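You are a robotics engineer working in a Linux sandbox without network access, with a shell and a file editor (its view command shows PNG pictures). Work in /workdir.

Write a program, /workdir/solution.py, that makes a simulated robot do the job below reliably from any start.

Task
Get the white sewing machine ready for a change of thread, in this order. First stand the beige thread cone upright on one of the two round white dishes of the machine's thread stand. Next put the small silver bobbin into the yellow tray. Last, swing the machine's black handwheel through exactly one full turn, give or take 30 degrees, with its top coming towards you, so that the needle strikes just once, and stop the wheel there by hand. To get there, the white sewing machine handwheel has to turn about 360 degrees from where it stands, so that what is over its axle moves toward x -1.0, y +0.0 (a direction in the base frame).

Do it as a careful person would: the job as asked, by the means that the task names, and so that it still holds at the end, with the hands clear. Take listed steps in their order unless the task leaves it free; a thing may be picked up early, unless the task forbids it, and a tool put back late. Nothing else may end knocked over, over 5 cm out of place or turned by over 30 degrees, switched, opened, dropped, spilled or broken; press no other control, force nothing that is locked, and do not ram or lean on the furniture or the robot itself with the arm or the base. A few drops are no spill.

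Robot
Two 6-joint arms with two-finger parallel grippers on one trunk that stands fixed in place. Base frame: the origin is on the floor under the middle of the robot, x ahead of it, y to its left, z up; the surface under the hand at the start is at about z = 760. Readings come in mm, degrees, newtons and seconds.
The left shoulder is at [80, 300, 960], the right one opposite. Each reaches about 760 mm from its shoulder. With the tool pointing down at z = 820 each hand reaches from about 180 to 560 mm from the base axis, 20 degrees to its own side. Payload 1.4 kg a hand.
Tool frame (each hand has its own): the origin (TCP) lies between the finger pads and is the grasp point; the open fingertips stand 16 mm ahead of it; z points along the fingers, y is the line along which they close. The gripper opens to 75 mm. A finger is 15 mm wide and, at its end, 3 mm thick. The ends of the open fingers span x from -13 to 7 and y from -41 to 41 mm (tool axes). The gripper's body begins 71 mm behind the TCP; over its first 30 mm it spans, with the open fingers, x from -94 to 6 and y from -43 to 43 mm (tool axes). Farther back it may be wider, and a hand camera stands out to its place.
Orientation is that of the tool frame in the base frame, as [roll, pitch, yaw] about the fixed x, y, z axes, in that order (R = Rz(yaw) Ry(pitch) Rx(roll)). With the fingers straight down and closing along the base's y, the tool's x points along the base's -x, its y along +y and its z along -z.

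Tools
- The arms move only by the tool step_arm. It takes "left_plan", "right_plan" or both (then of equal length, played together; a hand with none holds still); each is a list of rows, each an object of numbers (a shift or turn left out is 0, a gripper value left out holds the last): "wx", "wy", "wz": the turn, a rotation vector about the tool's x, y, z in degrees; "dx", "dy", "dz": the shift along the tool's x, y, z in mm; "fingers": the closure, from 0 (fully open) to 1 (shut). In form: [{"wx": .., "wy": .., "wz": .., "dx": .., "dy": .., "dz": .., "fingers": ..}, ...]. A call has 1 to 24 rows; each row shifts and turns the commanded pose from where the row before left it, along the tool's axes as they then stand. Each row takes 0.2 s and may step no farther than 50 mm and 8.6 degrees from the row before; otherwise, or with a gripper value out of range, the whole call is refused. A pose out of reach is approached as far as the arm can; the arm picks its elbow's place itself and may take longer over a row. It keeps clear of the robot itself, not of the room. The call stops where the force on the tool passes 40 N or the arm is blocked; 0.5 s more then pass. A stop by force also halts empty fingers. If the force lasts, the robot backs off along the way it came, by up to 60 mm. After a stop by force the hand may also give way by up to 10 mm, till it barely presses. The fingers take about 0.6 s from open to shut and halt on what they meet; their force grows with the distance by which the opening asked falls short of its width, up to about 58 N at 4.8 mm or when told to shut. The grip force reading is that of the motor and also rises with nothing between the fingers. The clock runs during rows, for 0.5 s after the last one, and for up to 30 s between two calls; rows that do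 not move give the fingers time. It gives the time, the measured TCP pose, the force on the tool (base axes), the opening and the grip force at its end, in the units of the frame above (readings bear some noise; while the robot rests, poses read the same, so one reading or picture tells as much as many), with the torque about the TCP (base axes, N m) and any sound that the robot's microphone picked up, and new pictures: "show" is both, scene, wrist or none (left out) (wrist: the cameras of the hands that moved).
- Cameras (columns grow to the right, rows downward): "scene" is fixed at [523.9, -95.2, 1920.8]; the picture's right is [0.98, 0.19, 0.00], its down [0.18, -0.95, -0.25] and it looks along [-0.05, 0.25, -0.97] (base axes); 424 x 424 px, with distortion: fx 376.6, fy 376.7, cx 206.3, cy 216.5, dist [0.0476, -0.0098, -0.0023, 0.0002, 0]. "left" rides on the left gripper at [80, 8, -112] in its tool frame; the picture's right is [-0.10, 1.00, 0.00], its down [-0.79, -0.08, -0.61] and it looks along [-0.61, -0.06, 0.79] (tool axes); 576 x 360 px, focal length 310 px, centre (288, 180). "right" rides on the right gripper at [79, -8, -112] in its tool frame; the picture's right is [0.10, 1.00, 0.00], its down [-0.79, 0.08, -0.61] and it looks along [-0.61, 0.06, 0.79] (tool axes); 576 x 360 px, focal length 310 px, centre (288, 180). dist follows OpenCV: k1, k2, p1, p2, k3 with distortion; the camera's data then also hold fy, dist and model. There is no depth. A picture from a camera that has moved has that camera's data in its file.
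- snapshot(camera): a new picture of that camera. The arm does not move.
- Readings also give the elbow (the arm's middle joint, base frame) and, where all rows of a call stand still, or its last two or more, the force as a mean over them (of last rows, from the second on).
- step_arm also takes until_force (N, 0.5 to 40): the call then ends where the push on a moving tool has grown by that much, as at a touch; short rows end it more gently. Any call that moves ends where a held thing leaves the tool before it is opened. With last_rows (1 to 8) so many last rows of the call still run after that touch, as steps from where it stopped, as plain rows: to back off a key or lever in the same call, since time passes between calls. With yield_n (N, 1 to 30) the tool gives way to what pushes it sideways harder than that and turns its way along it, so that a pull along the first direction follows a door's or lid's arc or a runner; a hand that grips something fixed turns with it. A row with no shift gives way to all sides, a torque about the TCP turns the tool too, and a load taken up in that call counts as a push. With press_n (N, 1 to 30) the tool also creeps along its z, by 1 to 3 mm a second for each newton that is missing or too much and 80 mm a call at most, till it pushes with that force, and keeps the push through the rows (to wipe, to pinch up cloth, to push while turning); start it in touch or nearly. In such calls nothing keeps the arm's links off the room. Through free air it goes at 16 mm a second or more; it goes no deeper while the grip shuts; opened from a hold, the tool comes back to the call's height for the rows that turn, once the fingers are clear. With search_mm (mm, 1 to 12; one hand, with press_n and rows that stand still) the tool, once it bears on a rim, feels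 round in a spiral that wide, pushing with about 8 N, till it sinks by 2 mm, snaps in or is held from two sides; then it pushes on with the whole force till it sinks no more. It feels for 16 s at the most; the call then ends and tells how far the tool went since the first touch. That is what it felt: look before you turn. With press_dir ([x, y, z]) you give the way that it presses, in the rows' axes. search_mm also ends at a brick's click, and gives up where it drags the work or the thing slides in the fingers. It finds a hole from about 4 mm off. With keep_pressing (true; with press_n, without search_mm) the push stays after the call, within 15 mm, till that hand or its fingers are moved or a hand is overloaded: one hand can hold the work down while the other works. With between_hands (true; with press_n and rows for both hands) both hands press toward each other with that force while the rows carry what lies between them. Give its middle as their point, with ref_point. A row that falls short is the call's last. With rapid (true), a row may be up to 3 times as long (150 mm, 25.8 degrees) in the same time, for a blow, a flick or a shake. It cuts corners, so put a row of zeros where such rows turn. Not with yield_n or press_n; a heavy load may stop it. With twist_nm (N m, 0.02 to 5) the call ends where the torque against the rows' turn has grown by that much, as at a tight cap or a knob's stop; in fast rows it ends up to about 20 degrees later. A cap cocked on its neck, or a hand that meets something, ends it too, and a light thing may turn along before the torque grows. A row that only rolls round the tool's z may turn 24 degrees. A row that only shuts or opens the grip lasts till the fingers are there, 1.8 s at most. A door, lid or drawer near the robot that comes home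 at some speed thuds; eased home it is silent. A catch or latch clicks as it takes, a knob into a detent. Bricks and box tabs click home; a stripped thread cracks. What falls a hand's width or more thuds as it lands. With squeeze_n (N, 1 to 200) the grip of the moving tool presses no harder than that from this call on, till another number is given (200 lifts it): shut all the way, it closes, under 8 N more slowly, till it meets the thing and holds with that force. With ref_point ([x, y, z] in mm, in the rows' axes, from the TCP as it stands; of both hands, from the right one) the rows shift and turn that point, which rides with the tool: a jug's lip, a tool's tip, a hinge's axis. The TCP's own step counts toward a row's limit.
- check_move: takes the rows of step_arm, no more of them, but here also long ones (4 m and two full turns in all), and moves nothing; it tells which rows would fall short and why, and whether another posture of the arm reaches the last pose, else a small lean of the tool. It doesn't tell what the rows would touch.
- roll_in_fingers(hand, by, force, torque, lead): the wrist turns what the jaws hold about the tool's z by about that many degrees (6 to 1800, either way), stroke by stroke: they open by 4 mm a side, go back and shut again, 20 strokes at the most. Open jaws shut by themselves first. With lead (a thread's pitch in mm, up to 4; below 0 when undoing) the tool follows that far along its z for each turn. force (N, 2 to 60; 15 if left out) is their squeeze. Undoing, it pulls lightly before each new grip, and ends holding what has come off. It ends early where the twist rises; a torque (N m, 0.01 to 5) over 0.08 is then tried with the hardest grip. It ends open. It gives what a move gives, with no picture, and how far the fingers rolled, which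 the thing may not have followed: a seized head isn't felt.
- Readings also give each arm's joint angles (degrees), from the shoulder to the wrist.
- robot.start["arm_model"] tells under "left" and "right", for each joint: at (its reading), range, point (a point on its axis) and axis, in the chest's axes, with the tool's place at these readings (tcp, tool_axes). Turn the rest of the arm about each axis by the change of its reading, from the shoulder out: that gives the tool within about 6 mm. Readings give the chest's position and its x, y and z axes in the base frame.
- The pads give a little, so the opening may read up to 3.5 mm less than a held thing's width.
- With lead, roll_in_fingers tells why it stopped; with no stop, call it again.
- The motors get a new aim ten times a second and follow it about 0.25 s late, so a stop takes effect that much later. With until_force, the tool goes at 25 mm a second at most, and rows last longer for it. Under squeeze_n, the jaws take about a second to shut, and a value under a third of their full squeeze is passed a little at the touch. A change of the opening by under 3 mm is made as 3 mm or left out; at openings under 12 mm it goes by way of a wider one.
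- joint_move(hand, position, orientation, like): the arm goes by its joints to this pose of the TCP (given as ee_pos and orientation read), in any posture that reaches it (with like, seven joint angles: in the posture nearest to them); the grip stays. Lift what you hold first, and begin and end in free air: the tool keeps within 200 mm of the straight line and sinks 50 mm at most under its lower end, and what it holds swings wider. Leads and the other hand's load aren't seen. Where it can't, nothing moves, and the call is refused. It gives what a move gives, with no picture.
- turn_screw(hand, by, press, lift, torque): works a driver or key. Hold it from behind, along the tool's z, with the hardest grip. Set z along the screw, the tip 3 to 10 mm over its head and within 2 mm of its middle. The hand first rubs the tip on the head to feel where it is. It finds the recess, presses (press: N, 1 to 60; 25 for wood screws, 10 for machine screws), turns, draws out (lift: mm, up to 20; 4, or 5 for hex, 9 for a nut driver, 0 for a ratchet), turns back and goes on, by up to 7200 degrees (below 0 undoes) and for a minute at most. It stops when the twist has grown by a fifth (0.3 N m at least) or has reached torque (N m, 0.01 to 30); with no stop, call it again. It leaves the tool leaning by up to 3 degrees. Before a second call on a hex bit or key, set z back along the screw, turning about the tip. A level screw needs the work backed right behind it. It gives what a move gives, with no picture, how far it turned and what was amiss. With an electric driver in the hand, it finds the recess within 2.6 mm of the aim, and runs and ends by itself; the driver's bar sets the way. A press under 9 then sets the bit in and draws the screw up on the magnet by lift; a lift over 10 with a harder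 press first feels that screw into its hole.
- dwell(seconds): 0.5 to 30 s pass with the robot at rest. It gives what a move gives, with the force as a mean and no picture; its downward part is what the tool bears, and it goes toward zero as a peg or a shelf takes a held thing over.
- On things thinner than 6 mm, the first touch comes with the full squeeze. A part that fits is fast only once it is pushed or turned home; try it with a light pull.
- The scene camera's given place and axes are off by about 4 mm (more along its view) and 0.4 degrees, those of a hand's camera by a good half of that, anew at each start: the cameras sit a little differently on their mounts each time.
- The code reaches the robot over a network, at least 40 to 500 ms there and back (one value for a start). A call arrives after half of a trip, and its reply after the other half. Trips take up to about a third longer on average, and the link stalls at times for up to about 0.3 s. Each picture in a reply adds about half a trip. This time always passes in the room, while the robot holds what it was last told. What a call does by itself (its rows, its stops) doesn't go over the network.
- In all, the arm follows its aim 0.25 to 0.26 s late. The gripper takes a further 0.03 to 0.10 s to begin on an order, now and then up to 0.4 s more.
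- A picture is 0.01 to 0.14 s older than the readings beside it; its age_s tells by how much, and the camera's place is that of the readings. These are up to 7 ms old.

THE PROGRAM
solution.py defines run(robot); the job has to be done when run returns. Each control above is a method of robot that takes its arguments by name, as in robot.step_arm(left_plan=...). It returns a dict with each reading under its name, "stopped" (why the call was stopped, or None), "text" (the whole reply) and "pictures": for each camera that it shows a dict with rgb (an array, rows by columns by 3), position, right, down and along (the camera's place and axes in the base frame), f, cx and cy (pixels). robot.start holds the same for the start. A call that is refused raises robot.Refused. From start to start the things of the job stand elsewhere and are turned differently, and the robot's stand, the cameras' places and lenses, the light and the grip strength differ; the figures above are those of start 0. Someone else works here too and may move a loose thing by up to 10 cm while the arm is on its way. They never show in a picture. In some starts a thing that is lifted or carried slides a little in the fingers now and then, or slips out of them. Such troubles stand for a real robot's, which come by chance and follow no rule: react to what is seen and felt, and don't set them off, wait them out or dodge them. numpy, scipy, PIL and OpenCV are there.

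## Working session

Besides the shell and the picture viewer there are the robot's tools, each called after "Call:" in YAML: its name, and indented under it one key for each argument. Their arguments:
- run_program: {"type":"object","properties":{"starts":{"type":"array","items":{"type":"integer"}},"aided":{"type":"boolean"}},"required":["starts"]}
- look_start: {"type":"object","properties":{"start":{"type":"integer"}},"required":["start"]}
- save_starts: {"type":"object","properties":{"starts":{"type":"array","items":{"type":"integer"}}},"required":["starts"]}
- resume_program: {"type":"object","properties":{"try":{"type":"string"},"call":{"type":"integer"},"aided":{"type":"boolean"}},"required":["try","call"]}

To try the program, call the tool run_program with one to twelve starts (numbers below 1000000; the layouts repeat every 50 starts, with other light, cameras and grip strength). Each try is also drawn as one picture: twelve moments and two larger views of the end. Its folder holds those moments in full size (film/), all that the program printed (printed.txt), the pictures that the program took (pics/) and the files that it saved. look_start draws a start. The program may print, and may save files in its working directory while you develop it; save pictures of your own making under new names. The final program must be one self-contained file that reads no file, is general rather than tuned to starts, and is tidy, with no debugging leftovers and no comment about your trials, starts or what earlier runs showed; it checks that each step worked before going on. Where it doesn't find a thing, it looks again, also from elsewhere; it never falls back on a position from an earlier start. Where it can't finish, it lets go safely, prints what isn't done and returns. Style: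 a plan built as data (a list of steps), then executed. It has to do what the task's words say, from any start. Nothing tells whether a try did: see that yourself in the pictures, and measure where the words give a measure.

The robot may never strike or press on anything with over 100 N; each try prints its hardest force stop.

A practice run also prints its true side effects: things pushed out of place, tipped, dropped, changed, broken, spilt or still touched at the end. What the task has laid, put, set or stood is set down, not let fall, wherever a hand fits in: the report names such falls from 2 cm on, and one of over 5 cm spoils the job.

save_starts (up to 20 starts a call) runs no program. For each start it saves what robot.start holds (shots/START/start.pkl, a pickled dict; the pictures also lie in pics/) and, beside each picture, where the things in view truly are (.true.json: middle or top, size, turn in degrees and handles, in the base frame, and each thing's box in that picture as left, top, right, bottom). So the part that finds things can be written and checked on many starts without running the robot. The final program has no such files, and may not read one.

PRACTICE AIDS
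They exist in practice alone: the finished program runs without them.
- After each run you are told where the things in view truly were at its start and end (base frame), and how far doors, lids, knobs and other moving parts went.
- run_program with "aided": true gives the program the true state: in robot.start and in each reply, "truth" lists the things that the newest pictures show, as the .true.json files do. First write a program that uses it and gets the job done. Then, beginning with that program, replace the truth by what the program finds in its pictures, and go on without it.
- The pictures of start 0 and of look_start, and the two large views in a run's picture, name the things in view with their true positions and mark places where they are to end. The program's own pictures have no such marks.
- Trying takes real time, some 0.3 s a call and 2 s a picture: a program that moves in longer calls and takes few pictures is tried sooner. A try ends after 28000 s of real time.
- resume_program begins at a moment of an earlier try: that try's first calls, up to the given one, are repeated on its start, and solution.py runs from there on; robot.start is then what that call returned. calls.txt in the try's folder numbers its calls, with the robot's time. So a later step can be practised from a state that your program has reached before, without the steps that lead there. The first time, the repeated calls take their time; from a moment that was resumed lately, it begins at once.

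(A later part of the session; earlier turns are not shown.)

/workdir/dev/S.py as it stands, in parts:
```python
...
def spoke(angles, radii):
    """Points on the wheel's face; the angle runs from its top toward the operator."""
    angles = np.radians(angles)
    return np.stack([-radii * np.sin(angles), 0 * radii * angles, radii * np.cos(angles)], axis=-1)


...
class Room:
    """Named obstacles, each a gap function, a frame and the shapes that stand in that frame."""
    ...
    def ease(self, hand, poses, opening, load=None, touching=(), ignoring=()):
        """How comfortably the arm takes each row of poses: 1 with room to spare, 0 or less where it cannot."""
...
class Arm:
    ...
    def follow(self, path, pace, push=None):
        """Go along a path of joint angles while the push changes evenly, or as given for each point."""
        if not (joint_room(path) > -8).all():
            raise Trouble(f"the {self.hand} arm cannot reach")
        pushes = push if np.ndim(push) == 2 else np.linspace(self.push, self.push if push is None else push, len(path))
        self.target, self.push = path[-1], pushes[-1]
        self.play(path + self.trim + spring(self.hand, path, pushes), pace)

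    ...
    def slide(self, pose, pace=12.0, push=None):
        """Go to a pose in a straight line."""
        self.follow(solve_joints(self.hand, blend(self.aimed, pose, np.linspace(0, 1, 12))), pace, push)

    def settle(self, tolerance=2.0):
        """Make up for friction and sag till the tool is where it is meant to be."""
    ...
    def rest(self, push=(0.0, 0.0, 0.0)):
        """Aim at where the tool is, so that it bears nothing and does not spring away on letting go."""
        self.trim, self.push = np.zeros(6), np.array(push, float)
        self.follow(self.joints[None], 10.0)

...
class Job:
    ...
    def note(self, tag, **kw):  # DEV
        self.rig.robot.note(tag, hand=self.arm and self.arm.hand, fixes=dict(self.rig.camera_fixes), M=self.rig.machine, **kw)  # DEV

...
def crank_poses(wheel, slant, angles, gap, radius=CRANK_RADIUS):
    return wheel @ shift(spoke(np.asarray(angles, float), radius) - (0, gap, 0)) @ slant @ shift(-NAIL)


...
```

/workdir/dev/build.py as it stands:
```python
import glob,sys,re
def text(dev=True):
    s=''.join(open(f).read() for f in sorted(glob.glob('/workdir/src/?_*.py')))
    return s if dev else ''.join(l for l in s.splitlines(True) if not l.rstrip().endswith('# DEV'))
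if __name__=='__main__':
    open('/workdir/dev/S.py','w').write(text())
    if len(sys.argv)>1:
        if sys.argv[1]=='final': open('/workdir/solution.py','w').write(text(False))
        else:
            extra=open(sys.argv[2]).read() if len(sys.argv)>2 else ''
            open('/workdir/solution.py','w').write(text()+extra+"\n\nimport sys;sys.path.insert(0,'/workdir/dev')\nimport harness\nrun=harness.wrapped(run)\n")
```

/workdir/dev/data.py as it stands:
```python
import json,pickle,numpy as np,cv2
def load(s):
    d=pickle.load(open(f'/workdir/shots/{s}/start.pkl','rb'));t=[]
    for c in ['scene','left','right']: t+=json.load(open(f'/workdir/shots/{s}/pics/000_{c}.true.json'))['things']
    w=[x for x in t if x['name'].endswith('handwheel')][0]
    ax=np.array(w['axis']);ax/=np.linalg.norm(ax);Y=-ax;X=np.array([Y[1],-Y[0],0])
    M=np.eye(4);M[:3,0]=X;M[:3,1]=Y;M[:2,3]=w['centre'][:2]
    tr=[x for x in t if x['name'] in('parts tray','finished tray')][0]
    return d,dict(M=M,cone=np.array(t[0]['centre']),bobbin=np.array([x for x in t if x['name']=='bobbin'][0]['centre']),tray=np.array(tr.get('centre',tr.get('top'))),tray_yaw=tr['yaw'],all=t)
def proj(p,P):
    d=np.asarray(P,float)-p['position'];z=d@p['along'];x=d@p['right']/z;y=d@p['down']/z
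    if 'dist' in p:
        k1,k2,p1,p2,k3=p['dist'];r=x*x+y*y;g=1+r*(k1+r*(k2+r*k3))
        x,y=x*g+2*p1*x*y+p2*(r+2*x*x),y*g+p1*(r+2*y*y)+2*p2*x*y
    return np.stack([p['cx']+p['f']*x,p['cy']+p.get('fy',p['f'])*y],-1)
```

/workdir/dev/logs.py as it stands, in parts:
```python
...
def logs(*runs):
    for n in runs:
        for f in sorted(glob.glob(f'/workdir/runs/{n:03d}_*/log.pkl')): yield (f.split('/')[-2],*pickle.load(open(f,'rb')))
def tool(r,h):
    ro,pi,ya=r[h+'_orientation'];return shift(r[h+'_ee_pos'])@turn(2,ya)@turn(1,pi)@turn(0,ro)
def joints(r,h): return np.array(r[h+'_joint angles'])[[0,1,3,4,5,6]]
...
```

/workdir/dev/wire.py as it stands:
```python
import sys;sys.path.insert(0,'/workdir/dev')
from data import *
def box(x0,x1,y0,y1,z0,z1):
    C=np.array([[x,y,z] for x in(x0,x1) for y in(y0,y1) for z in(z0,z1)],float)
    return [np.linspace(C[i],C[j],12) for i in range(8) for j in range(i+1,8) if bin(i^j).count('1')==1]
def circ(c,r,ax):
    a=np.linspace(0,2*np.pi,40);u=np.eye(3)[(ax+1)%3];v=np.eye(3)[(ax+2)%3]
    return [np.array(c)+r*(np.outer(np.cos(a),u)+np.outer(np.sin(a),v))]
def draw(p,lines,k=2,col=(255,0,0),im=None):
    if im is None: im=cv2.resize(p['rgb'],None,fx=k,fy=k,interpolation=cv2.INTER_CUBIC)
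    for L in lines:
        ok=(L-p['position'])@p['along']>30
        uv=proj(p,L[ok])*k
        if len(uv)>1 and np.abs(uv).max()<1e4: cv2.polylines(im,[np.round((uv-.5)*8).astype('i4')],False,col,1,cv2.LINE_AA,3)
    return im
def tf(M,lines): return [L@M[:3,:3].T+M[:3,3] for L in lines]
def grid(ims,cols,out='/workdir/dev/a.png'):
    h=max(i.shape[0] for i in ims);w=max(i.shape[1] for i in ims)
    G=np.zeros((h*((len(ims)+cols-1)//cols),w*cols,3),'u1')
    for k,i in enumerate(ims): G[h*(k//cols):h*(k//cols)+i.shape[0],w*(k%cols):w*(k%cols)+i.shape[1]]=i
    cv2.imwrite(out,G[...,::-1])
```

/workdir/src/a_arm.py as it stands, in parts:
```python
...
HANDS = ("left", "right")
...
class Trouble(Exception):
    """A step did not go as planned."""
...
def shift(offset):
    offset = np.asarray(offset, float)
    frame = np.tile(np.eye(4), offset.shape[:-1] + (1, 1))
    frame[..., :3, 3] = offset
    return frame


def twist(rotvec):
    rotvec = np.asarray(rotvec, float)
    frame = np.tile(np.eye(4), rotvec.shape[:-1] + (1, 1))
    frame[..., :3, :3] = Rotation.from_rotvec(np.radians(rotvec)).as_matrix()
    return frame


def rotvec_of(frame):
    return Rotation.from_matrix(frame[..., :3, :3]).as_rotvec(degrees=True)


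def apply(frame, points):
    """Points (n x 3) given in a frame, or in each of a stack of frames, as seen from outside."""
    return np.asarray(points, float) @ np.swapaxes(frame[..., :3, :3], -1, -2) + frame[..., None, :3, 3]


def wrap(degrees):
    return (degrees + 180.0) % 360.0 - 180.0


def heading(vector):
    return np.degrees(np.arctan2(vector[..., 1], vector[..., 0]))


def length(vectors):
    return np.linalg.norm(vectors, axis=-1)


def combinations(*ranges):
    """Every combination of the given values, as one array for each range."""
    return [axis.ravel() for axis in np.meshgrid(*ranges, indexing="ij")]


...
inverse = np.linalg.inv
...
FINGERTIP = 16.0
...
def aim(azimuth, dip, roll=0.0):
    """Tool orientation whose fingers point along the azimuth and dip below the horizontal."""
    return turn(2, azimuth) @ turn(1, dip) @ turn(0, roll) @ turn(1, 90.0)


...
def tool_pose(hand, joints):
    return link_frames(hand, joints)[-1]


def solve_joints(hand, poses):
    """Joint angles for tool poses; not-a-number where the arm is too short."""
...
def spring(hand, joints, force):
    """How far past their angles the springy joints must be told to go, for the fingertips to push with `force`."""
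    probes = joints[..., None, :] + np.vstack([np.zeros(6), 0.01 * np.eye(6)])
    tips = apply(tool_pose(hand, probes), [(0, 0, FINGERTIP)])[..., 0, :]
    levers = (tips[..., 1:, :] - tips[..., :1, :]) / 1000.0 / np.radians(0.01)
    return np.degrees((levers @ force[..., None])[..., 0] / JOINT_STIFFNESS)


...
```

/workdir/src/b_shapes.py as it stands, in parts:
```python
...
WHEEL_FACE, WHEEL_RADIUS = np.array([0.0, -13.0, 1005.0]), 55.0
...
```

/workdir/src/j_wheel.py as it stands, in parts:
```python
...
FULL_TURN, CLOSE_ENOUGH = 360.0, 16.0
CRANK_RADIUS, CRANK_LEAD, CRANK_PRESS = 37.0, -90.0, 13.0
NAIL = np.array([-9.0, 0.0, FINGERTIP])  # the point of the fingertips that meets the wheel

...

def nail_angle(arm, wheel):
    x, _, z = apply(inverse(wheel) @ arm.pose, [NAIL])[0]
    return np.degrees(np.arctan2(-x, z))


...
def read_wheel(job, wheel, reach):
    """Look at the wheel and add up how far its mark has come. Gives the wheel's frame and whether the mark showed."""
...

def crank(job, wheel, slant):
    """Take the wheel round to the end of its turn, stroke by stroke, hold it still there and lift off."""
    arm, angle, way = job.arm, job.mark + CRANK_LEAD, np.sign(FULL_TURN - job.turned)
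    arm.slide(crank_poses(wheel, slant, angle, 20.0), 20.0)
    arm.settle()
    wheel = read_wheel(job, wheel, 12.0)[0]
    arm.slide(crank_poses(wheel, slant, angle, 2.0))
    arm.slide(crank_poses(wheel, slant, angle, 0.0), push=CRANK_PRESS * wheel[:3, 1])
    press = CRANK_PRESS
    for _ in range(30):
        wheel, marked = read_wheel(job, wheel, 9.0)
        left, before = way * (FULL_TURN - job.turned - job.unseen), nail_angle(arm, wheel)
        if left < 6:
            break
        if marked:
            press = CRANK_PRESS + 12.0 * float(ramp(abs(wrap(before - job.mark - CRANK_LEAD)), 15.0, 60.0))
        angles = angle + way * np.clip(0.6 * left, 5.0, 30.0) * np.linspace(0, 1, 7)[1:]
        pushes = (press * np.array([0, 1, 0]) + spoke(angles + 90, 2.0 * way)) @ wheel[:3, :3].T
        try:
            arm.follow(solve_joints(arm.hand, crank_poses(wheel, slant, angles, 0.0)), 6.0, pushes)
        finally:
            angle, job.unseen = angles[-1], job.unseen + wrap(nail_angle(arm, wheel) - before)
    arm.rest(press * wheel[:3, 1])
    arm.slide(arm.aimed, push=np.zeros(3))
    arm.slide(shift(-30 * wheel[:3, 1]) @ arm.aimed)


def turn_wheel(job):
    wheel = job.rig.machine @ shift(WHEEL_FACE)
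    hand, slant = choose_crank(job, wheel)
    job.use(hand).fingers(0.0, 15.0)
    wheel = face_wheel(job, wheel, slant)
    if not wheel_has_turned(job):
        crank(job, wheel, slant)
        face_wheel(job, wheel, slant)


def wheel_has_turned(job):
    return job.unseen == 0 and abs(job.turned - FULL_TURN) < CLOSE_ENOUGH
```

```bash
cd /workdir/dev; cat > t_blk.py <<'EOF'
from logs import *
run=int(sys.argv[1]);want=sys.argv[2]
a,b=int(sys.argv[3]),int(sys.argv[4])
for name,log,notes in logs(run):
    if name.split('start')[1]!=want: continue
    r={};cmd={}
    for i,(n,kw,rep) in enumerate(log):
        if i==0:
            r.update(rep);cmd={h:tool(r,h) for h in HANDS};continue
        r.update(rep)
        for h in HANDS:
            if n=='step_arm' and h+'_plan' in kw:
                qs=[]
                for row in kw[h+'_plan']:
                    cmd[h]=cmd[h]@shift([row.get(k,0) for k in('dx','dy','dz')])@twist([row.get(k,0) for k in('wx','wy','wz')])
                    qs.append(solve_joints(h,cmd[h]))
                if a<=i<=b:
                    d=inverse(tool(r,h))@cmd[h]
                    print(i,len(qs),'t%.1f'%r['time'],'qc',qs[-1],'q',joints(r,h),'d',d[:3,3],rotvec_of(d),'F',np.array(r[h+'_ft_force']),(rep['stopped'] or '')[:70])
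                if rep['stopped']: cmd[h]=tool(r,h)
EOF
python t_blk.py 21 3 125 136 | cut -c1-260;python t_blk.py 21 3 153 162 | cut -c1-260; python t_blk.py 21 3 236 239 | cut -c1-260;python t_blk.py 21 3 309 312 | cut -c1-260; python t_blk.py 21 31 150 168 | cut -c1-260; python logs.py 15 TROUBLE | head -20 | cut -c1-200
```

```text
125 2 t165.0 qc [ 47.5  47.4  75.3 -26.9  77.6  -1.3] q [ 47.2  46.4  76.4 -26.9  77.1  -1.4] d [2.6 2.3 4.4] [ 0.1 -0.   0.1] F [ -8.9 -11.7   0.3] 
126 9 t167.5 qc [ 51.8  48.   73.6 -30.2  70.9   0.4] q [ 47.5  46.4  75.9 -26.2  76.6  -1. ] d [-17.2  66.7  13.8] [-10.   -4.5  -0.2] F [ -6.8 -22.7   1.9] 
128 10 t170.4 qc [ 51.5  52.   71.6 -29.1  72.1   0.1] q [ 47.2  50.4  73.2 -26.3  78.8  -1.3] d [-7.3 71.5 10.5] [-11.   -2.7   0.3] F [ -5.9 -19.2   2.3] 
130 5 t172.4 qc [ 50.4  53.9  70.6 -32.1  71.7  -0.1] q [ 46.7  52.5  72.4 -29.4  79.   -1.3] d [-10.9  66.    9.3] [-11.   -3.1   0.2] F [ -6.8 -18.6   2.3] 
132 5 t174.3 qc [ 49.1  56.9  64.3 -31.   70.4  -0.3] q [ 45.3  56.1  66.6 -27.6  77.8  -1.5] d [-24.3  67.6  10.2] [-11.2  -4.8  -0.3] F [ -7.4 -18.4   1.1] 
134 7 t176.7 qc [ 48.4  62.4  50.5 -24.4  69.   -0.3] q [ 43.5  61.1  52.4 -19.9  77.6  -1.7] d [-19.8  87.3  10.4] [-13.5  -5.1  -0.1] F [-11.7 -25.   -0.2] 
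136 5 t178.3 qc [ 48.   64.7  42.2 -19.2  67.5  -0.2] q [ 43.   61.7  50.  -16.3  78.3  -2.2] d [-43.3  93.8  13.1] [-15.6  -7.7  -0.4] F [-0.3  0.1  1. ] stopped in row 4 (right hand): the force on the tool passed its limit 
153 2 t208.0 qc [ 41.4  63.1  49.2 -14.3  73.4  -2.5] q [ 41.1  62.7  49.5 -16.2  71.3  -1.8] d [10.5 -3.5  0.3] [ 1.9  2.  -0.1] F [-7.4 -6.7 -0.2] 
154 10 t210.7 qc [ 46.4  63.7  47.6 -17.1  66.7  -0.8] q [ 42.   62.7  49.2 -15.9  70.9  -1.7] d [-5.9 66.1 15. ] [-8.5 -1.6 -0.1] F [ -3.  -14.6   0.3] 
156 11 t213.8 qc [ 46.3  63.   42.4 -15.3  66.2  -0.8] q [ 41.9  63.   45.8 -12.5  71.4  -1.7] d [-42.   69.3  12.8] [-9.4 -6.1 -1.6] F [ -1.9 -15.5  -3.4] 
158 4 t215.6 qc [ 47.1  60.7  43.5 -12.9  65.8  -0.5] q [ 42.1  62.3  46.1 -11.3  72.1  -1.6] d [-48.3  80.2   7.9] [-11.   -5.4  -1.3] F [12.4 -1.4 -2.6] 
160 6 t217.7 qc [ 48.7  55.2  51.9 -13.8  66.9  -0.2] q [ 43.5  56.3  54.4 -12.3  73.7  -1.5] d [-41.2  85.    7.3] [-12.   -4.9  -1. ] F [15.7  1.3 -0.6] 
162 7 t220.6 qc [ 50.6  52.4  56.4 -13.3  68.8  -0. ] q [ 44.8  53.2  58.6 -11.1  78.4  -2.3] d [-39.3  98.8   1.9] [-15.2  -5.2  -0. ] F [0.1 0.  1.3] stopped in row 7 (right hand): the arm was blocked (hand on something 
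236 2 t319.4 qc [41.9 65.  40.  -7.3 74.  -2.2] q [41.4 63.6 41.1 -8.9 72.4 -1.9] d [14.4  0.6  3.1] [1.1 1.9 0.2] F [ -9.5 -11.5   0.5] 
237 10 t322.1 qc [ 46.9  66.   38.3 -10.   67.2  -0.6] q [41.9 63.9 40.3 -8.5 72.3 -1.6] d [ 1.2 77.  16.5] [-10.   -1.4   0.1] F [ -6.6 -22.5   0.3] 
239 12 t326.0 qc [ 48.6  60.9  41.2 -11.3  67.5  -0.2] q [42.5 61.2 43.9 -9.4 76.4 -2.2] d [-34.9 102.7   6.6] [-14.9  -4.7   0.1] F [3.2 1.1 0.8] stopped in row 12 (right hand): the arm was blocked (hand on something
309 3 t421.0 qc [ 41.9  64.   43.5 -10.1  73.3  -2.2] q [ 41.5  62.5  44.9 -11.9  72.   -1.6] d [15.1  0.2  3.1] [ 0.9  1.9 -0.1] F [-15.8 -18.1  -0.5] 
310 10 t423.7 qc [ 46.9  64.9  41.9 -12.9  66.5  -0.6] q [ 42.   62.7  44.  -11.3  71.8  -1.3] d [ 1.5 76.2 17.2] [-10.2  -1.5  -0.2] F [ -6.3 -20.2   0.1] 
312 12 t427.6 qc [ 48.3  61.5  41.3 -12.5  66.7  -0.3] q [42.2 62.2 44.2 -9.2 74.8 -1.8] d [-48.3 100.8   8. ] [-14.1  -6.7  -1.1] F [5.3 4.7 0.2] stopped in row 12 (right hand): the arm was blocked (hand on something
150 6 t269.7 qc [19.6 40.2 67.3 -8.3 66.8 -3.8] q [15.2 40.  67.8 -2.5 73.3 -5.5] d [-29.1  66.9  11.5] [-10.3  -6.1  -1.2] F [ -0.6 -10.9   1.7] 
152 6 t272.7 qc [ 21.4  38.8  72.1 -10.1  69.2  -3.3] q [16.8 37.7 72.4 -6.2 75.3 -5.2] d [-11.5  69.1  13.3] [-10.4  -3.4   0. ] F [ -2.6 -10.7   4.5] 
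154 5 t275.5 qc [ 22.4  38.3  76.8 -13.4  71.5  -3. ] q [ 18.   36.3  76.5 -10.4  77.7  -4.7] d [ 7.2 68.3 13.8] [-10.4  -1.2   0.6] F [ -4.6 -11.7   6.2] 
156 5 t278.3 qc [ 22.5  39.1  79.9 -17.4  73.1  -3.1] q [ 18.3  35.9  79.6 -15.3  78.9  -4.5] d [24.7 65.5 14.7] [-10.1   0.9   0.9] F [ -9.1 -13.4   7.8] 
158 5 t281.1 qc [ 21.6  40.7  81.2 -21.5  73.6  -3.5] q [ 18.3  35.9  81.4 -18.7  79.   -4.5] d [35.9 54.8 18.3] [-8.9  1.4  0.9] F [-21.5 -15.9   7.7] 
160 5 t283.8 qc [ 20.   42.8  80.1 -24.2  72.8  -4.1] q [ 16.2  39.   81.  -24.7  79.7  -5.2] d [31.1 65.4 10.9] [-10.8   2.6   1.4] F [-15.8 -13.1   5.1] 
162 5 t286.6 qc [ 18.1  44.   77.7 -24.9  71.1  -4.7] q [ 14.9  41.3  79.4 -24.   78.4  -5.7] d [ 7.8 57.5 11.8] [-10.3  -0.7   0.7] F [-16.4 -11.7   1.4] 
164 6 t289.6 qc [ 16.3  45.1  73.2 -23.1  68.7  -5.2] q [ 13.5  42.7  75.6 -18.5  73.8  -5.9] d [-15.9  43.6  17. ] [-7.5 -4.9 -1.2] F [-19.2 -10.3  -0.2] 
166 5 t292.4 qc [ 15.3  45.4  68.7 -19.7  66.4  -5.5] q [ 12.3  43.7  71.4 -12.8  69.5  -6.1] d [-34.9  36.1  18. ] [-5.2 -7.7 -2.8] F [-22.  -11.8  -1. ] 
168 5 t295.2 qc [ 15.2  45.3  64.7 -15.2  64.9  -5.4] q [12.2 44.3 67.9 -7.6 68.7 -6.1] d [-50.7  39.6  15. ] [-5.9 -9.5 -3.7] F [-26.6 -12.5  -3.5] 
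== 015_start1
== 015_start2
== 015_start3
== 015_start4
== 015_start5
== 015_start6
== 015_start7
== 015_start9
```

```bash
cd /workdir/dev; cat > t_blk2.py <<'EOF'
from logs import *
out=[]
for name,log,notes in logs(*range(1,22)):
    r={};cmd={}
    for i,(n,kw,rep) in enumerate(log):
        if i==0:
            r.update(rep);cmd={h:tool(r,h) for h in HANDS};continue
        prev={h:tool(r,h) for h in HANDS}
        r.update(rep)
        for h in HANDS:
            if n=='step_arm' and h+'_plan' in kw:
                if any(k in kw for k in('press_n','yield_n','until_force','ref_point')): cmd[h]=tool(r,h);continue
                rows=kw[h+'_plan'];st=rep['stopped'] or ''
                m=__import__('re').search(r'row (\d+)',st)
                for row in rows[:int(m.group(1)) if m else None]:
                    cmd[h]=cmd[h]@shift([row.get(k,0) for k in('dx','dy','dz')])@twist([row.get(k,0) for k in('wx','wy','wz')])
                d=inverse(tool(r,h))@cmd[h]
                dq=solve_joints(h,cmd[h])-joints(r,h)
                out.append((length(d[:3,3]),length(rotvec_of(d)),name,i,len(rows),dq,length((tool(r,h)-prev[h])[:3,3]),st[:90]))
                if st or 'out of reach' in rep['text']: cmd[h]=tool(r,h)
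out.sort(key=lambda o:-o[0])
for o in out[:45]: print('%.0f mm %.1f deg'%o[:2],*o[2:6],'moved %.0f'%o[6],o[7])
print()
for o in out[45:]:
    if 'blocked' in o[7]: print('%.0f mm %.1f deg'%o[:2],*o[2:6],'moved %.0f'%o[6],o[7])
EOF
python t_blk2.py 2>&1 | cut -c1-220
```

```text
Traceback (most recent call last):
  File "/workdir/dev/t_blk2.py", line 3, in <module>
    for name,log,notes in logs(*range(1,22)):
        ^^^^^^^^^^^^^^
ValueError: too many values to unpack (expected 3)
```

```bash
cd /workdir/dev; sed -i 's/for name,log,notes in logs(\*range(1,22)):/for name,log,*_ in logs(*range(12,22)):/' t_blk2.py; python t_blk2.py 2>&1 | cut -c1-220
```

```text
121 mm 17.8 deg 015_start3 91 14 [ 6.3 -1.  -2.9 -5.8 -9.2  2.3] moved 8 stopped in row 14 (right hand): the arm was blocked (hand on something outside); the comma
112 mm 15.6 deg 021_start3 312 12 [ 6.1 -0.7 -2.9 -3.3 -8.1  1.5] moved 8 stopped in row 12 (right hand): the arm was blocked (hand on something outside); the comma
109 mm 15.6 deg 021_start3 239 12 [ 6.1 -0.3 -2.7 -1.9 -8.9  2. ] moved 10 stopped in row 12 (right hand): the arm was blocked (hand on something outside); the comma
107 mm 14.9 deg 021_start3 280 4 [ 5.1  4.2 -0.5  5.8 -6.   1.4] moved 24 
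106 mm 16.0 deg 021_start3 162 7 [ 5.8 -0.8 -2.2 -2.2 -9.6  2.3] moved 11 stopped in row 7 (right hand): the arm was blocked (hand on something outside); the comman
103 mm 17.2 deg 021_start3 136 5 [  5.1   2.7  -6.6  -3.8 -10.6   2. ] moved 8 stopped in row 4 (right hand): the force on the tool passed its limit at 40 N (the reading
102 mm 14.0 deg 021_start3 276 3 [ 5.4  4.  -0.5  3.8 -6.1  2.2] moved 2 
101 mm 14.0 deg 021_start3 274 6 [ 5.8  2.9 -0.2  3.9 -6.2  2.3] moved 7 
101 mm 13.8 deg 021_start3 203 4 [ 4.5  4.6 -0.7  5.7 -5.1  1.1] moved 15 
100 mm 13.7 deg 021_start3 191 5 [ 6.  -0.  -2.1 -1.4 -7.3  0.9] moved 28 
100 mm 13.3 deg 021_start3 266 11 [ 6.1 -0.3 -1.6 -1.5 -6.8  1.2] moved 10 
99 mm 12.6 deg 021_start3 189 11 [ 5.8 -0.7 -3.  -1.9 -5.6  0.6] moved 2 
98 mm 13.6 deg 021_start3 268 5 [ 6.   0.9 -1.4  0.4 -7.5  2.1] moved 26 
98 mm 12.8 deg 021_start3 278 4 [ 4.7  5.3 -1.2  3.1 -5.5  1.8] moved 3 
98 mm 13.6 deg 021_start3 193 5 [ 6.1  0.7 -1.3  0.7 -7.5  1.7] moved 24 
97 mm 13.6 deg 021_start3 270 6 [ 6.1  1.6 -0.9  1.8 -7.   2.3] moved 18 
97 mm 13.4 deg 021_start3 195 6 [ 6.1  1.6 -0.8  1.6 -7.   2. ] moved 19 
96 mm 12.8 deg 021_start3 201 4 [ 4.7  4.2  0.1  3.4 -5.3  1.4] moved 2 
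96 mm 14.3 deg 021_start3 205 5 [ 4.1  3.8 -0.8  6.5 -6.2  1. ] moved 19 
96 mm 13.6 deg 021_start3 199 5 [ 5.2  2.8  0.1  4.2 -6.1  1.8] moved 6 
95 mm 13.0 deg 021_start3 160 6 [ 5.2 -1.1 -2.5 -1.5 -6.8  1.3] moved 22 
94 mm 13.1 deg 021_start3 272 6 [ 5.7  2.3 -0.4  2.8 -6.2  2.3] moved 17 
94 mm 13.2 deg 021_start3 197 6 [ 5.6  2.2 -0.4  3.1 -6.5  1.9] moved 16 
94 mm 12.3 deg 021_start3 158 4 [ 5.  -1.6 -2.6 -1.6 -6.3  1.1] moved 3 
91 mm 13.3 deg 021_start3 282 7 [ 4.3  3.5 -1.1  5.1 -6.5  1.1] moved 20 
90 mm 14.4 deg 021_start3 134 7 [ 4.9  1.3 -1.9 -4.5 -8.6  1.4] moved 42 
89 mm 13.7 deg 021_start31 219 5 [ 4.1 -1.7 -2.3 -6.5 -5.3  1.2] moved 4 
89 mm 14.9 deg 021_start20 112 4 [ 5.6 -2.  -1.2 -5.  -8.   1.5] moved 9 
89 mm 13.6 deg 021_start31 344 5 [ 4.4 -1.8 -1.3 -7.  -5.3  1.4] moved 3 
88 mm 13.8 deg 021_start31 320 5 [ 4.3 -1.7 -1.3 -6.9 -5.8  1.3] moved 4 
88 mm 13.2 deg 021_start31 430 5 [ 4.2 -1.9 -1.6 -6.5 -5.   1.2] moved 3 
87 mm 13.6 deg 021_start31 382 5 [ 4.1 -1.9 -1.7 -6.  -5.9  1.2] moved 7 
87 mm 13.9 deg 021_start31 146 4 [ 3.6 -1.4 -2.7 -7.1 -5.2  1.2] moved 9 
86 mm 13.1 deg 021_start31 406 5 [ 4.2 -2.  -1.3 -6.6 -5.1  1.3] moved 6 
86 mm 13.1 deg 021_start31 480 5 [ 4.4 -1.7 -0.9 -6.2 -5.7  1.5] moved 5 
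85 mm 13.2 deg 021_start31 546 5 [ 4.2 -2.4 -0.4 -5.9 -6.3  1.4] moved 7 
85 mm 13.3 deg 021_start31 243 5 [ 4.  -1.3 -2.1 -7.1 -4.9  1.1] moved 2 
83 mm 13.0 deg 021_start31 504 5 [ 4.3 -1.4 -1.1 -6.4 -5.7  1.3] moved 9 
83 mm 14.9 deg 015_start1 138 2 [ 4.9 -1.2 -2.  -5.8 -7.8  0.9] moved 1 
83 mm 12.7 deg 015_start9 82 9 [ 5.6 -1.6 -1.9 -2.9 -6.3  0.7] moved 3 
83 mm 13.3 deg 021_start31 267 5 [ 4.  -1.1 -1.9 -7.7 -4.4  1.1] moved 3 
83 mm 12.4 deg 021_start3 211 5 [ 4.8  3.4 -6.1 -2.  -6.7  1.1] moved 11 stopped in row 3 (right hand): the force on the tool passed its limit at 40 N (the reading
82 mm 13.4 deg 021_start31 269 5 [ 4.4 -1.1 -0.8 -6.5 -6.7  1.6] moved 14 
82 mm 11.7 deg 021_start3 286 5 [ 5.   3.  -4.9 -3.1 -5.7  1.8] moved 16 stopped in row 5 (right hand): the force on the tool passed its limit at 40 N (the reading
82 mm 11.3 deg 021_start3 156 11 [ 4.4 -0.  -3.4 -2.8 -5.2  0.9] moved 10 
```

```bash
cd /workdir/dev; cat > t_fric.py <<'EOF'
from logs import *
np.set_printoptions(precision=2)
for name,log,notes in logs(15,21):
    r={};cmd={};D={h:[] for h in HANDS}
    held=False;bad=set()
    on=None
    for i,tag,kw in notes:
        if tag in('cone gripped',): on=i
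        if tag in('cone left',) and on: bad|=set(range(on,i));on=None
        if tag=='table': bad|=set(range(i-12,i+3))
        if tag=='down': bad|=set(range(i-10,i+3))
        if tag=='wheel' and kw['nail'][2]>-25: bad|=set(range(i-3,i+4))
    for i,(n,kw,rep) in enumerate(log):
        if i==0:
            r.update(rep);cmd={h:tool(r,h) for h in HANDS};continue
        prev={h:joints(r,h) for h in HANDS}
        r.update(rep)
        for h in HANDS:
            if n=='step_arm' and h+'_plan' in kw:
                rows=kw[h+'_plan'];st=rep['stopped'] or '';qs=[solve_joints(h,cmd[h])]
                for row in rows:
                    cmd[h]=cmd[h]@shift([row.get(k,0) for k in('dx','dy','dz')])@twist([row.get(k,0) for k in('wx','wy','wz')]);qs.append(solve_joints(h,cmd[h]))
                if st or 'out of reach' in rep['text']: cmd[h]=tool(r,h);continue
                qs=np.array(qs);dq=joints(r,h)-prev[h]
                last=qs[-1]-qs[max(0,len(qs)-5)]
                if i not in bad: D[h].append((qs[-1]-joints(r,h),np.where((np.abs(dq)>1)&(np.sign(last)==np.sign(dq)),np.sign(dq),0)))
    for h in HANDS:
        if len(D[h])<15: continue
        e=np.array([d[0] for d in D[h]]);s=np.array([d[1] for d in D[h]])
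        up=np.array([np.median(e[s[:,j]>0,j]) if (s[:,j]>0).any() else np.nan for j in range(6)]);dn=np.array([np.median(e[s[:,j]<0,j]) if (s[:,j]<0).any() else np.nan for j in range(6)])
        print(name,h,len(e),'band',(up-dn)/2,'bias',(up+dn)/2)
EOF
python t_fric.py 2>&1 | cut -c1-220
```

```text
015_start1 left 39 band [0.12 0.29 0.45 0.45 0.58 0.34] bias [-0.01 -0.02  0.05 -0.04  0.02 -0.09]
015_start1 right 33 band [0.13 0.75 0.46 0.66 0.51 0.16] bias [-0.07 -0.02 -0.03 -0.44  0.01 -0.17]
015_start2 right 55 band [0.03 0.59 0.37 0.53 0.41 0.19] bias [-0.17 -0.18 -0.12 -0.23 -0.08 -0.31]
015_start3 left 50 band [0.22 0.58 0.28 0.6   nan 0.39] bias [-0.13 -0.16 -0.14 -0.22   nan -0.18]
015_start4 right 55 band [0.17 0.72 0.37 0.4  0.28 0.29] bias [ 0.12 -0.04 -0.11 -0.19  0.02  0.01]
015_start5 left 17 band [0.14 0.42 0.2  0.22 0.42 0.11] bias [ 0.14  0.08 -0.31 -0.02 -0.13  0.19]
015_start5 right 30 band [0.23 0.5  0.61 0.61 0.31 0.22] bias [ 0.05 -0.1   0.06 -0.46 -0.01 -0.07]
015_start6 right 54 band [0.22 0.55 0.44 0.34 0.32 0.34] bias [-0.08 -0.05 -0.03 -0.31 -0.12 -0.16]
015_start7 right 46 band [0.19 0.71 0.32 0.39 0.39 0.35] bias [-0.03 -0.08  0.08 -0.28 -0.11  0.02]
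015_start9 right 49 band [0.05 0.74 0.12 0.39 0.34 0.29] bias [ 0.03 -0.17  0.31 -0.55 -0.04 -0.01]
021_start2 right 24 band [0.14 0.32 0.32 0.51 0.45 0.25] bias [-0.11  0.07 -0.2  -0.01 -0.05 -0.25]
021_start20 right 37 band [0.16 0.54 0.47 0.3  0.43 0.08] bias [-0.05 -0.24  0.23 -0.06 -0.09 -0.1 ]
021_start3 left 32 band [0.16 0.5  0.26 0.4   nan 0.38] bias [ 0.06  0.17 -0.32  0.01   nan -0.02]
021_start3 right 63 band [-0.41  0.85  0.18  0.81  0.67   nan] bias [ 0.79 -0.25 -0.42  1.9   2.08   nan]
021_start31 left 17 band [ 0.23  0.73  0.79 -0.09  0.16  0.23] bias [ 0.03  0.23 -0.84  0.49  0.09  0.07]
021_start31 right 65 band [0.13 0.75 0.43 0.42 0.34 0.29] bias [-0.01 -0.2  -0.13  0.15 -0.05  0.11]
021_start49 right 101 band [0.22 0.44 0.35 0.16 0.45 0.34] bias [-0.12 -0.06 -0.05  0.04 -0.05 -0.13]
021_start56 right 27 band [0.21 0.56 0.26 0.18 0.42 0.11] bias [ 0.01 -0.08  0.38 -0.15  0.02  0.31]
021_start72 left 37 band [0.12 0.8  0.46 1.85 0.1  0.56] bias [ 0.32  0.45 -0.54  1.48  0.43  0.58]
021_start8 left 75 band [0.22 0.6  0.36 0.33 0.3  0.32] bias [-0.03  0.2  -0.16  0.09 -0.1  -0.04]
021_start8 right 54 band [0.02 0.45 0.62 0.28 0.27 0.08] bias [ 0.02  0.28 -0.35  0.02 -0.24 -0.01]
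```

```bash
cd /workdir/dev; cat t_wr.py; cat t_plan.py | head -30; cat wire.py | head -40
```

```text
from logs import *
P={}
for s in range(50):
    d,t=load(s);M=t['M'];P.setdefault((*M[:2,3].round(),round(heading(M[:3,0]))),[M]).append(s)
A=np.array([apply(inverse(load(s)[1]['M']),[load(s)[1][k] for k in('cone','bobbin','tray')])[:,:2] for s in range(50)]);print('min',A.min(0).ravel(),'max',A.max(0).ravel())
for k,(M,*ss) in P.items():
    room=Room(M);wheel=M@shift(WHEEL_FACE);print(k,ss)
    az,dips=combinations(np.arange(35.,126,5),np.arange(0.,41,5));sl=aim(az,dips)
    for h in HANDS:
        poses=np.stack([crank_poses(wheel,sl,a,g,r) for a in range(0,360,45) for g,r in((-12,50.),(60,37.))],1)
        e=room.ease(h,poses,0.,touching=('wheel','machine'))
        sc=np.minimum(e,.8)-.006*abs(az-85)-.01*abs(dips-15);b=np.argmax(sc)
        if e.max()>-1: 
            J=solve_joints(h,poses[b]);print('    ',h,'score %.2f ease %.2f az %d dip %d'%(sc[b],e[b],az[b],dips[b]),J.min(0),J.max(0),'maxease %.2f at %d %d'%(e.max(),az[e.argmax()],dips[e.argmax()]))
from logs import *
from multiprocessing import Pool
class R:
    def __init__(s,d): s.start=d;s.n=[]
    def note(s,tag,**kw): s.n.append((tag,kw))
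def setup(s):
    d,t=load(s);r=R(d);job=Job(r);rig=job.rig;rig.machine=t['M'];rig.room=Room(t['M'])
    rig.overview=view_at([('s',{},d)],0,'scene')[0]
    for h in HANDS: rig.readings[h+'_joint angles']=list(np.insert(PARKED-np.eye(6)[0]*35,2,0))
    job.record('cone',shift([*t['cone'][:2],780]));job.record('tray',shift([*t['tray'][:2],780])@turn(2,t['tray_yaw']));job.record('bobbin',shift([*t['bobbin'][:2],780]))
    return job,r,t
def one(s):
    job,r,t=setup(s);out=''
    try:
        h,g=choose_cone_grip(job,job.places['cone'],STANDING);out+='cone %s %.2f az %d dip %d'%(h[0],r.n[0][1]['best'],heading(g[:3,2]),-np.degrees(np.arcsin(g[2,2])))+(' REGRIP' if len(r.n)>1 else '')
        pl=best_placing(job,h,inverse(g),np.eye(4));job.record('cone',pl[0]@inverse(g));out+=' place %.2f'%pl[1]
    except Trouble as e: out+=str(e)
    try:
        c=choose_bobbin_grip(job,job.places['bobbin'][:3,3],job.places['tray']);out+=' | bob %.2f %s %d %d lay %s'%(r.n[-1][1]['best'],c[0][0],c[1],c[2],show(best_laying(job,c[0],job.places['tray'],c[2])))
    except Trouble as e: out+=' | '+str(e)
    return s,out
if __name__=='__main__':
    for s,o in Pool(2).map(one,range(50)): print(s,o)
import sys;sys.path.insert(0,'/workdir/dev')
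from data import *
def box(x0,x1,y0,y1,z0,z1):
    C=np.array([[x,y,z] for x in(x0,x1) for y in(y0,y1) for z in(z0,z1)],float)
    return [np.linspace(C[i],C[j],12) for i in range(8) for j in range(i+1,8) if bin(i^j).count('1')==1]
def circ(c,r,ax):
    a=np.linspace(0,2*np.pi,40);u=np.eye(3)[(ax+1)%3];v=np.eye(3)[(ax+2)%3]
    return [np.array(c)+r*(np.outer(np.cos(a),u)+np.outer(np.sin(a),v))]
def draw(p,lines,k=2,col=(255,0,0),im=None):
    if im is None: im=cv2.resize(p['rgb'],None,fx=k,fy=k,interpolation=cv2.INTER_CUBIC)
    for L in lines:
        ok=(L-p['position'])@p['along']>30
        uv=proj(p,L[ok])*k
        if len(uv)>1 and np.abs(uv).max()<1e4: cv2.polylines(im,[np.round((uv-.5)*8).astype('i4')],False,col,1,cv2.LINE_AA,3)
    return im
def tf(M,lines): return [L@M[:3,:3].T+M[:3,3] for L in lines]
def grid(ims,cols,out='/workdir/dev/a.png'):
    h=max(i.shape[0] for i in ims);w=max(i.shape[1] for i in ims)
    G=np.zeros((h*((len(ims)+cols-1)//cols),w*cols,3),'u1')
    for k,i in enumerate(ims): G[h*(k//cols):h*(k//cols)+i.shape[0],w*(k%cols):w*(k%cols)+i.shape[1]]=i
    cv2.imwrite(out,G[...,::-1])
```

```bash
cd /workdir/dev; python ../dev/build.py; cat > t_wr2.py <<'EOF'
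from logs import *
P={}
for s in range(50):
    d,t=load(s);M=t['M'];P.setdefault((*M[:2,3].round(),round(heading(M[:3,0]))),[M]).append(s)
for k,(M,*ss) in P.items():
    room=Room(M);wheel=M@shift(WHEEL_FACE);print(k,ss)
    az,dips=combinations(np.arange(45.,126,5),np.arange(0.,31,5));sl=aim(az,dips)
    A=np.arange(0,360,45.)
    for h in HANDS:
        poses=np.stack([crank_poses(wheel,sl,a,g,r) for a in A for g,r in((-12,52.),(60,37.))],1)
        e=room.ease(h,poses,0.,touching=('wheel','machine'))
        ps=np.stack([crank_poses(wheel,sl,a,0) for a in A],1);J=solve_joints(h,ps)
        F=(np.array([0,10.,0])+spoke(A+90,5.))@wheel[:3,:3].T
        ok=e>0
        if not ok.any(): continue
        J=J[ok];ps=ps[ok]
        d=inverse(ps)@tool_pose(h,J+spring(h,J,np.broadcast_to(F,J.shape[:-1]+(3,))))
        tw=length(rotvec_of(d.reshape(-1,4,4))).reshape(-1,8).max(1)
        sc=(np.minimum(e,.8)-.006*abs(az-80)-.01*abs(dips-15))[ok];b=np.argmax(sc)
        print('   ',h,'now: ease %.2f az %d dip %d twist %.1f |'%(e[ok][b],az[ok][b],dips[ok][b],tw[b]),*['az%d:%.1f(e%.1f)'%(a,tw[m][np.argmax(e[ok][m]-.01*abs(dips[ok][m]-15))],e[ok][m].max()) for a in np.unique(az[ok]) for m in[az[ok]==a]])
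EOF
python t_wr2.py | cut -c1-330
```

```text
(np.float64(535.0), np.float64(351.0), 0) [0, 16, 22, 24]
    left now: ease 0.68 az 65 dip 15 twist 13.5 | az45:16.4(e0.6) az50:16.0(e0.7) az55:15.4(e0.6) az60:14.7(e0.7) az65:13.5(e0.7)
(np.float64(485.0), np.float64(101.0), 0) [1, 2, 5, 7, 12, 14, 18, 20, 21, 23, 26, 29, 30, 32, 34, 36, 39, 44, 46, 48]
    right now: ease 1.00 az 80 dip 15 twist 14.1 | az45:16.9(e0.6) az50:16.1(e0.8) az55:15.4(e1.0) az60:15.2(e1.0) az65:15.1(e1.0) az70:15.2(e1.0) az75:14.6(e1.0) az80:14.1(e1.0) az85:13.6(e1.0) az90:13.3(e1.0) az95:13.1(e1.0) az100:11.8(e0.6) az105:10.4(e0.2)
(np.float64(535.0), np.float64(251.0), 0) [3, 25, 41, 42]
    left now: ease 0.46 az 50 dip 10 twist 15.3 | az45:16.1(e0.3) az50:15.3(e0.5) az55:14.0(e0.1)
    right now: ease 0.88 az 60 dip 5 twist 16.5 | az45:17.9(e0.6) az50:17.4(e0.8) az55:16.7(e1.0) az60:16.0(e1.0) az65:15.2(e1.0) az70:14.4(e0.5)
(np.float64(535.0), np.float64(51.0), 0) [4, 9, 10, 11, 17, 19, 28, 33, 35, 37, 43, 47]
    right now: ease 1.00 az 80 dip 15 twist 13.6 | az45:16.4(e0.6) az50:15.8(e0.8) az55:15.3(e1.0) az60:14.6(e1.0) az65:14.4(e1.0) az70:14.5(e1.0) az75:14.0(e1.0) az80:13.6(e1.0) az85:13.2(e1.0) az90:11.9(e0.7) az95:10.2(e0.3)
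(np.float64(535.0), np.float64(-49.0), 0) [6, 27, 40]
    right now: ease 0.94 az 80 dip 15 twist 12.8 | az45:16.3(e0.6) az50:15.9(e0.8) az55:15.4(e1.0) az60:14.6(e1.0) az65:14.1(e1.0) az70:13.7(e1.0) az75:13.2(e1.0) az80:13.5(e1.0) az85:13.3(e0.9)
(np.float64(697.0), np.float64(-60.0), -45) [8, 31, 38, 45]
    right now: ease 1.00 az 80 dip 15 twist 17.0 | az45:17.8(e0.6) az50:17.3(e0.8) az55:16.8(e1.0) az60:17.2(e1.0) az65:17.6(e1.0) az70:17.9(e1.0) az75:17.5(e1.0) az80:17.0(e1.0) az85:16.6(e1.0) az90:16.2(e1.0) az95:14.8(e1.0) az100:14.4(e1.0) az105:13.3(e0.9) az110:12.4(e0.4)
(np.float64(485.0), np.float64(51.0), 0) [13]
    right now: ease 1.00 az 80 dip 15 twist 13.4 | az45:16.4(e0.6) az50:15.6(e0.8) az55:14.9(e0.9) az60:14.5(e1.0) az65:14.4(e1.0) az70:14.5(e1.0) az75:13.9(e1.0) az80:13.4(e1.0) az85:13.1(e1.0) az90:12.9(e1.0) az95:13.7(e1.0) az100:11.7(e0.5)
(np.float64(485.0), np.float64(-99.0), 0) [15]
    right now: ease 0.87 az 75 dip 15 twist 12.9 | az45:15.7(e0.4) az50:15.3(e0.5) az55:14.8(e0.7) az60:14.3(e0.9) az65:13.9(e1.0) az70:13.5(e1.0) az75:12.9(e0.9) az80:12.8(e1.0) az85:12.0(e0.4)
(np.float64(551.0), np.float64(-535.0), -90) [49]
    right now: ease 1.00 az 80 dip 15 twist 16.3 | az45:17.3(e0.6) az50:17.7(e0.7) az55:18.1(e0.7) az60:17.6(e0.8) az65:17.8(e0.9) az70:17.3(e1.0) az75:16.8(e1.0) az80:16.3(e1.0) az85:15.8(e1.0) az90:15.4(e1.0) az95:15.0(e1.0) az100:15.0(e1.0) az105:15.0(e1.0) az110:15.1(e1.0) az115:15.0(e0.9) az120:14.0(e0.5)
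```

```bash
cd /workdir; python - <<'EOF'
import re
p='src/j_wheel.py';s=open(p).read()
s=s.replace("CRANK_RADIUS, CRANK_LEAD, CRANK_PRESS = 37.0, -90.0, 13.0\nNAIL = np.array([-9.0, 0.0, FINGERTIP])","CRANK_RADIUS, CRANK_LEAD, CRANK_PRESS = 38.0, -90.0, 9.0\nNAIL = np.array([-7.0, 3.5, FINGERTIP])")
s=s.replace('''def nail_angle(arm, wheel):
    x, _, z = apply(inverse(wheel) @ arm.pose, [NAIL])[0]
    return np.degrees(np.arctan2(-x, z))
''','''def nail_place(arm, wheel):
    """The angle, gap and radius at which the fingertips are before the wheel's face."""
    x, y, z = apply(inverse(wheel) @ arm.pose, [NAIL])[0]
    return np.degrees(np.arctan2(-x, z)), -y, np.hypot(x, z)
''')
a=s.index("def crank(job");b=s.index("def turn_wheel")
s=s[:a]+'''def crank(job, wheel, slant):
    """Take the wheel round to the end of its turn, stroke by stroke, hold it still there and lift off.

    Each stroke starts from where the fingertips are. What one falls short by adds to the drive of the next.
    """
    arm, seat, way = job.arm, job.mark + CRANK_LEAD, np.sign(FULL_TURN - job.turned)
    arm.slide(crank_poses(wheel, slant, seat, 20.0), 20.0)
    arm.settle()
    wheel = read_wheel(job, wheel, 12.0)[0]
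    arm.slide(crank_poses(wheel, slant, seat, -4.0))
    press, drive = CRANK_PRESS, 2.0
    arm.rest(press * wheel[:3, 1])
    for _ in range(45):
        wheel, marked = read_wheel(job, wheel, 9.0)
        left, (angle, gap, radius) = way * (FULL_TURN - job.turned - job.unseen), nail_place(arm, wheel)
        if left < 6:
            break
        if gap < -20 or radius > WHEEL_RADIUS:
            raise Trouble("the fingertips have slid off the wheel")
        stroke = np.clip(0.6 * left, 5.0, 25.0)
        angles = angle + way * stroke * np.linspace(0, 1, 6)
        pushes = (press * np.array([0, 1, 0]) + spoke(angles + 90, way * drive)) @ wheel[:3, :3].T
        job.note("stroke", drive=drive, press=press, stroke=stroke)  # DEV
        try:
            arm.follow(solve_joints(arm.hand, crank_poses(wheel, slant, angles, gap, radius)), 6.0, pushes)
        except Trouble as e:  # DEV
            print(e)  # DEV
        finally:
            moved = wrap(nail_place(arm, wheel)[0] - angle)
            job.unseen += moved
        job.note("twist", moved=moved, twist=length(rotvec_of(inverse(arm.pose) @ arm.command)), off=length((arm.pose - arm.command)[:3, 3]))  # DEV
        drive = np.clip(drive + 0.04 * (stroke - way * moved), 0.0, 9.0)
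    arm.rest(press * wheel[:3, 1])
    arm.slide(arm.aimed, push=np.zeros(3))
    arm.slide(shift(-30 * wheel[:3, 1]) @ arm.aimed)


'''+s[b:]
open(p,'w').write(s)
open('dev/x_wheel.py','w').write('''
PLAN = [PLAN[0], PLAN[-1]._replace(tries=2)]
''')
EOF
cat > dev/t_str.py <<'EOF'
from logs import *
for name,log,notes in logs(*[int(a) for a in sys.argv[1:2]]):
    if sys.argv[2:] and name.split('start')[1] not in sys.argv[2:]: continue
    print('==',name,[(kw['which'],kw['az'],kw['dip']) for i,t,kw in notes if t=='crank'][:1]);line=''
    for i,t,kw in notes:
        if t=='wheel':
            if line: print(line)
            tr=kw['true'][0] if kw['true'] else np.nan;n=kw['nail']
            line='%3d true %5.0f est %4.0f%s r%2.0f a%3.0f y%5.1f slip %3.0f'%(i,tr,kw['turned']+kw['unseen'],'m' if kw['mark'] is not None else ' ' if kw['seen'] is not None else '?',*n,wrap(n[1]-90-tr))
        if t=='stroke': line+=' | N %.0f T %.1f stroke %2.0f'%(kw['press'],kw['drive'],kw['stroke'])
        if t=='twist': line+=' moved %3.0f twist %4.1f off %3.0f'%(kw['moved'],kw['twist'],kw['off'])
        if t=='TROUBLE': line+=' TROUBLE '+kw['what'][:60]
    print(line)
EOF
python dev/build.py dev dev/x_wheel.py
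```

```text
(no output)
```

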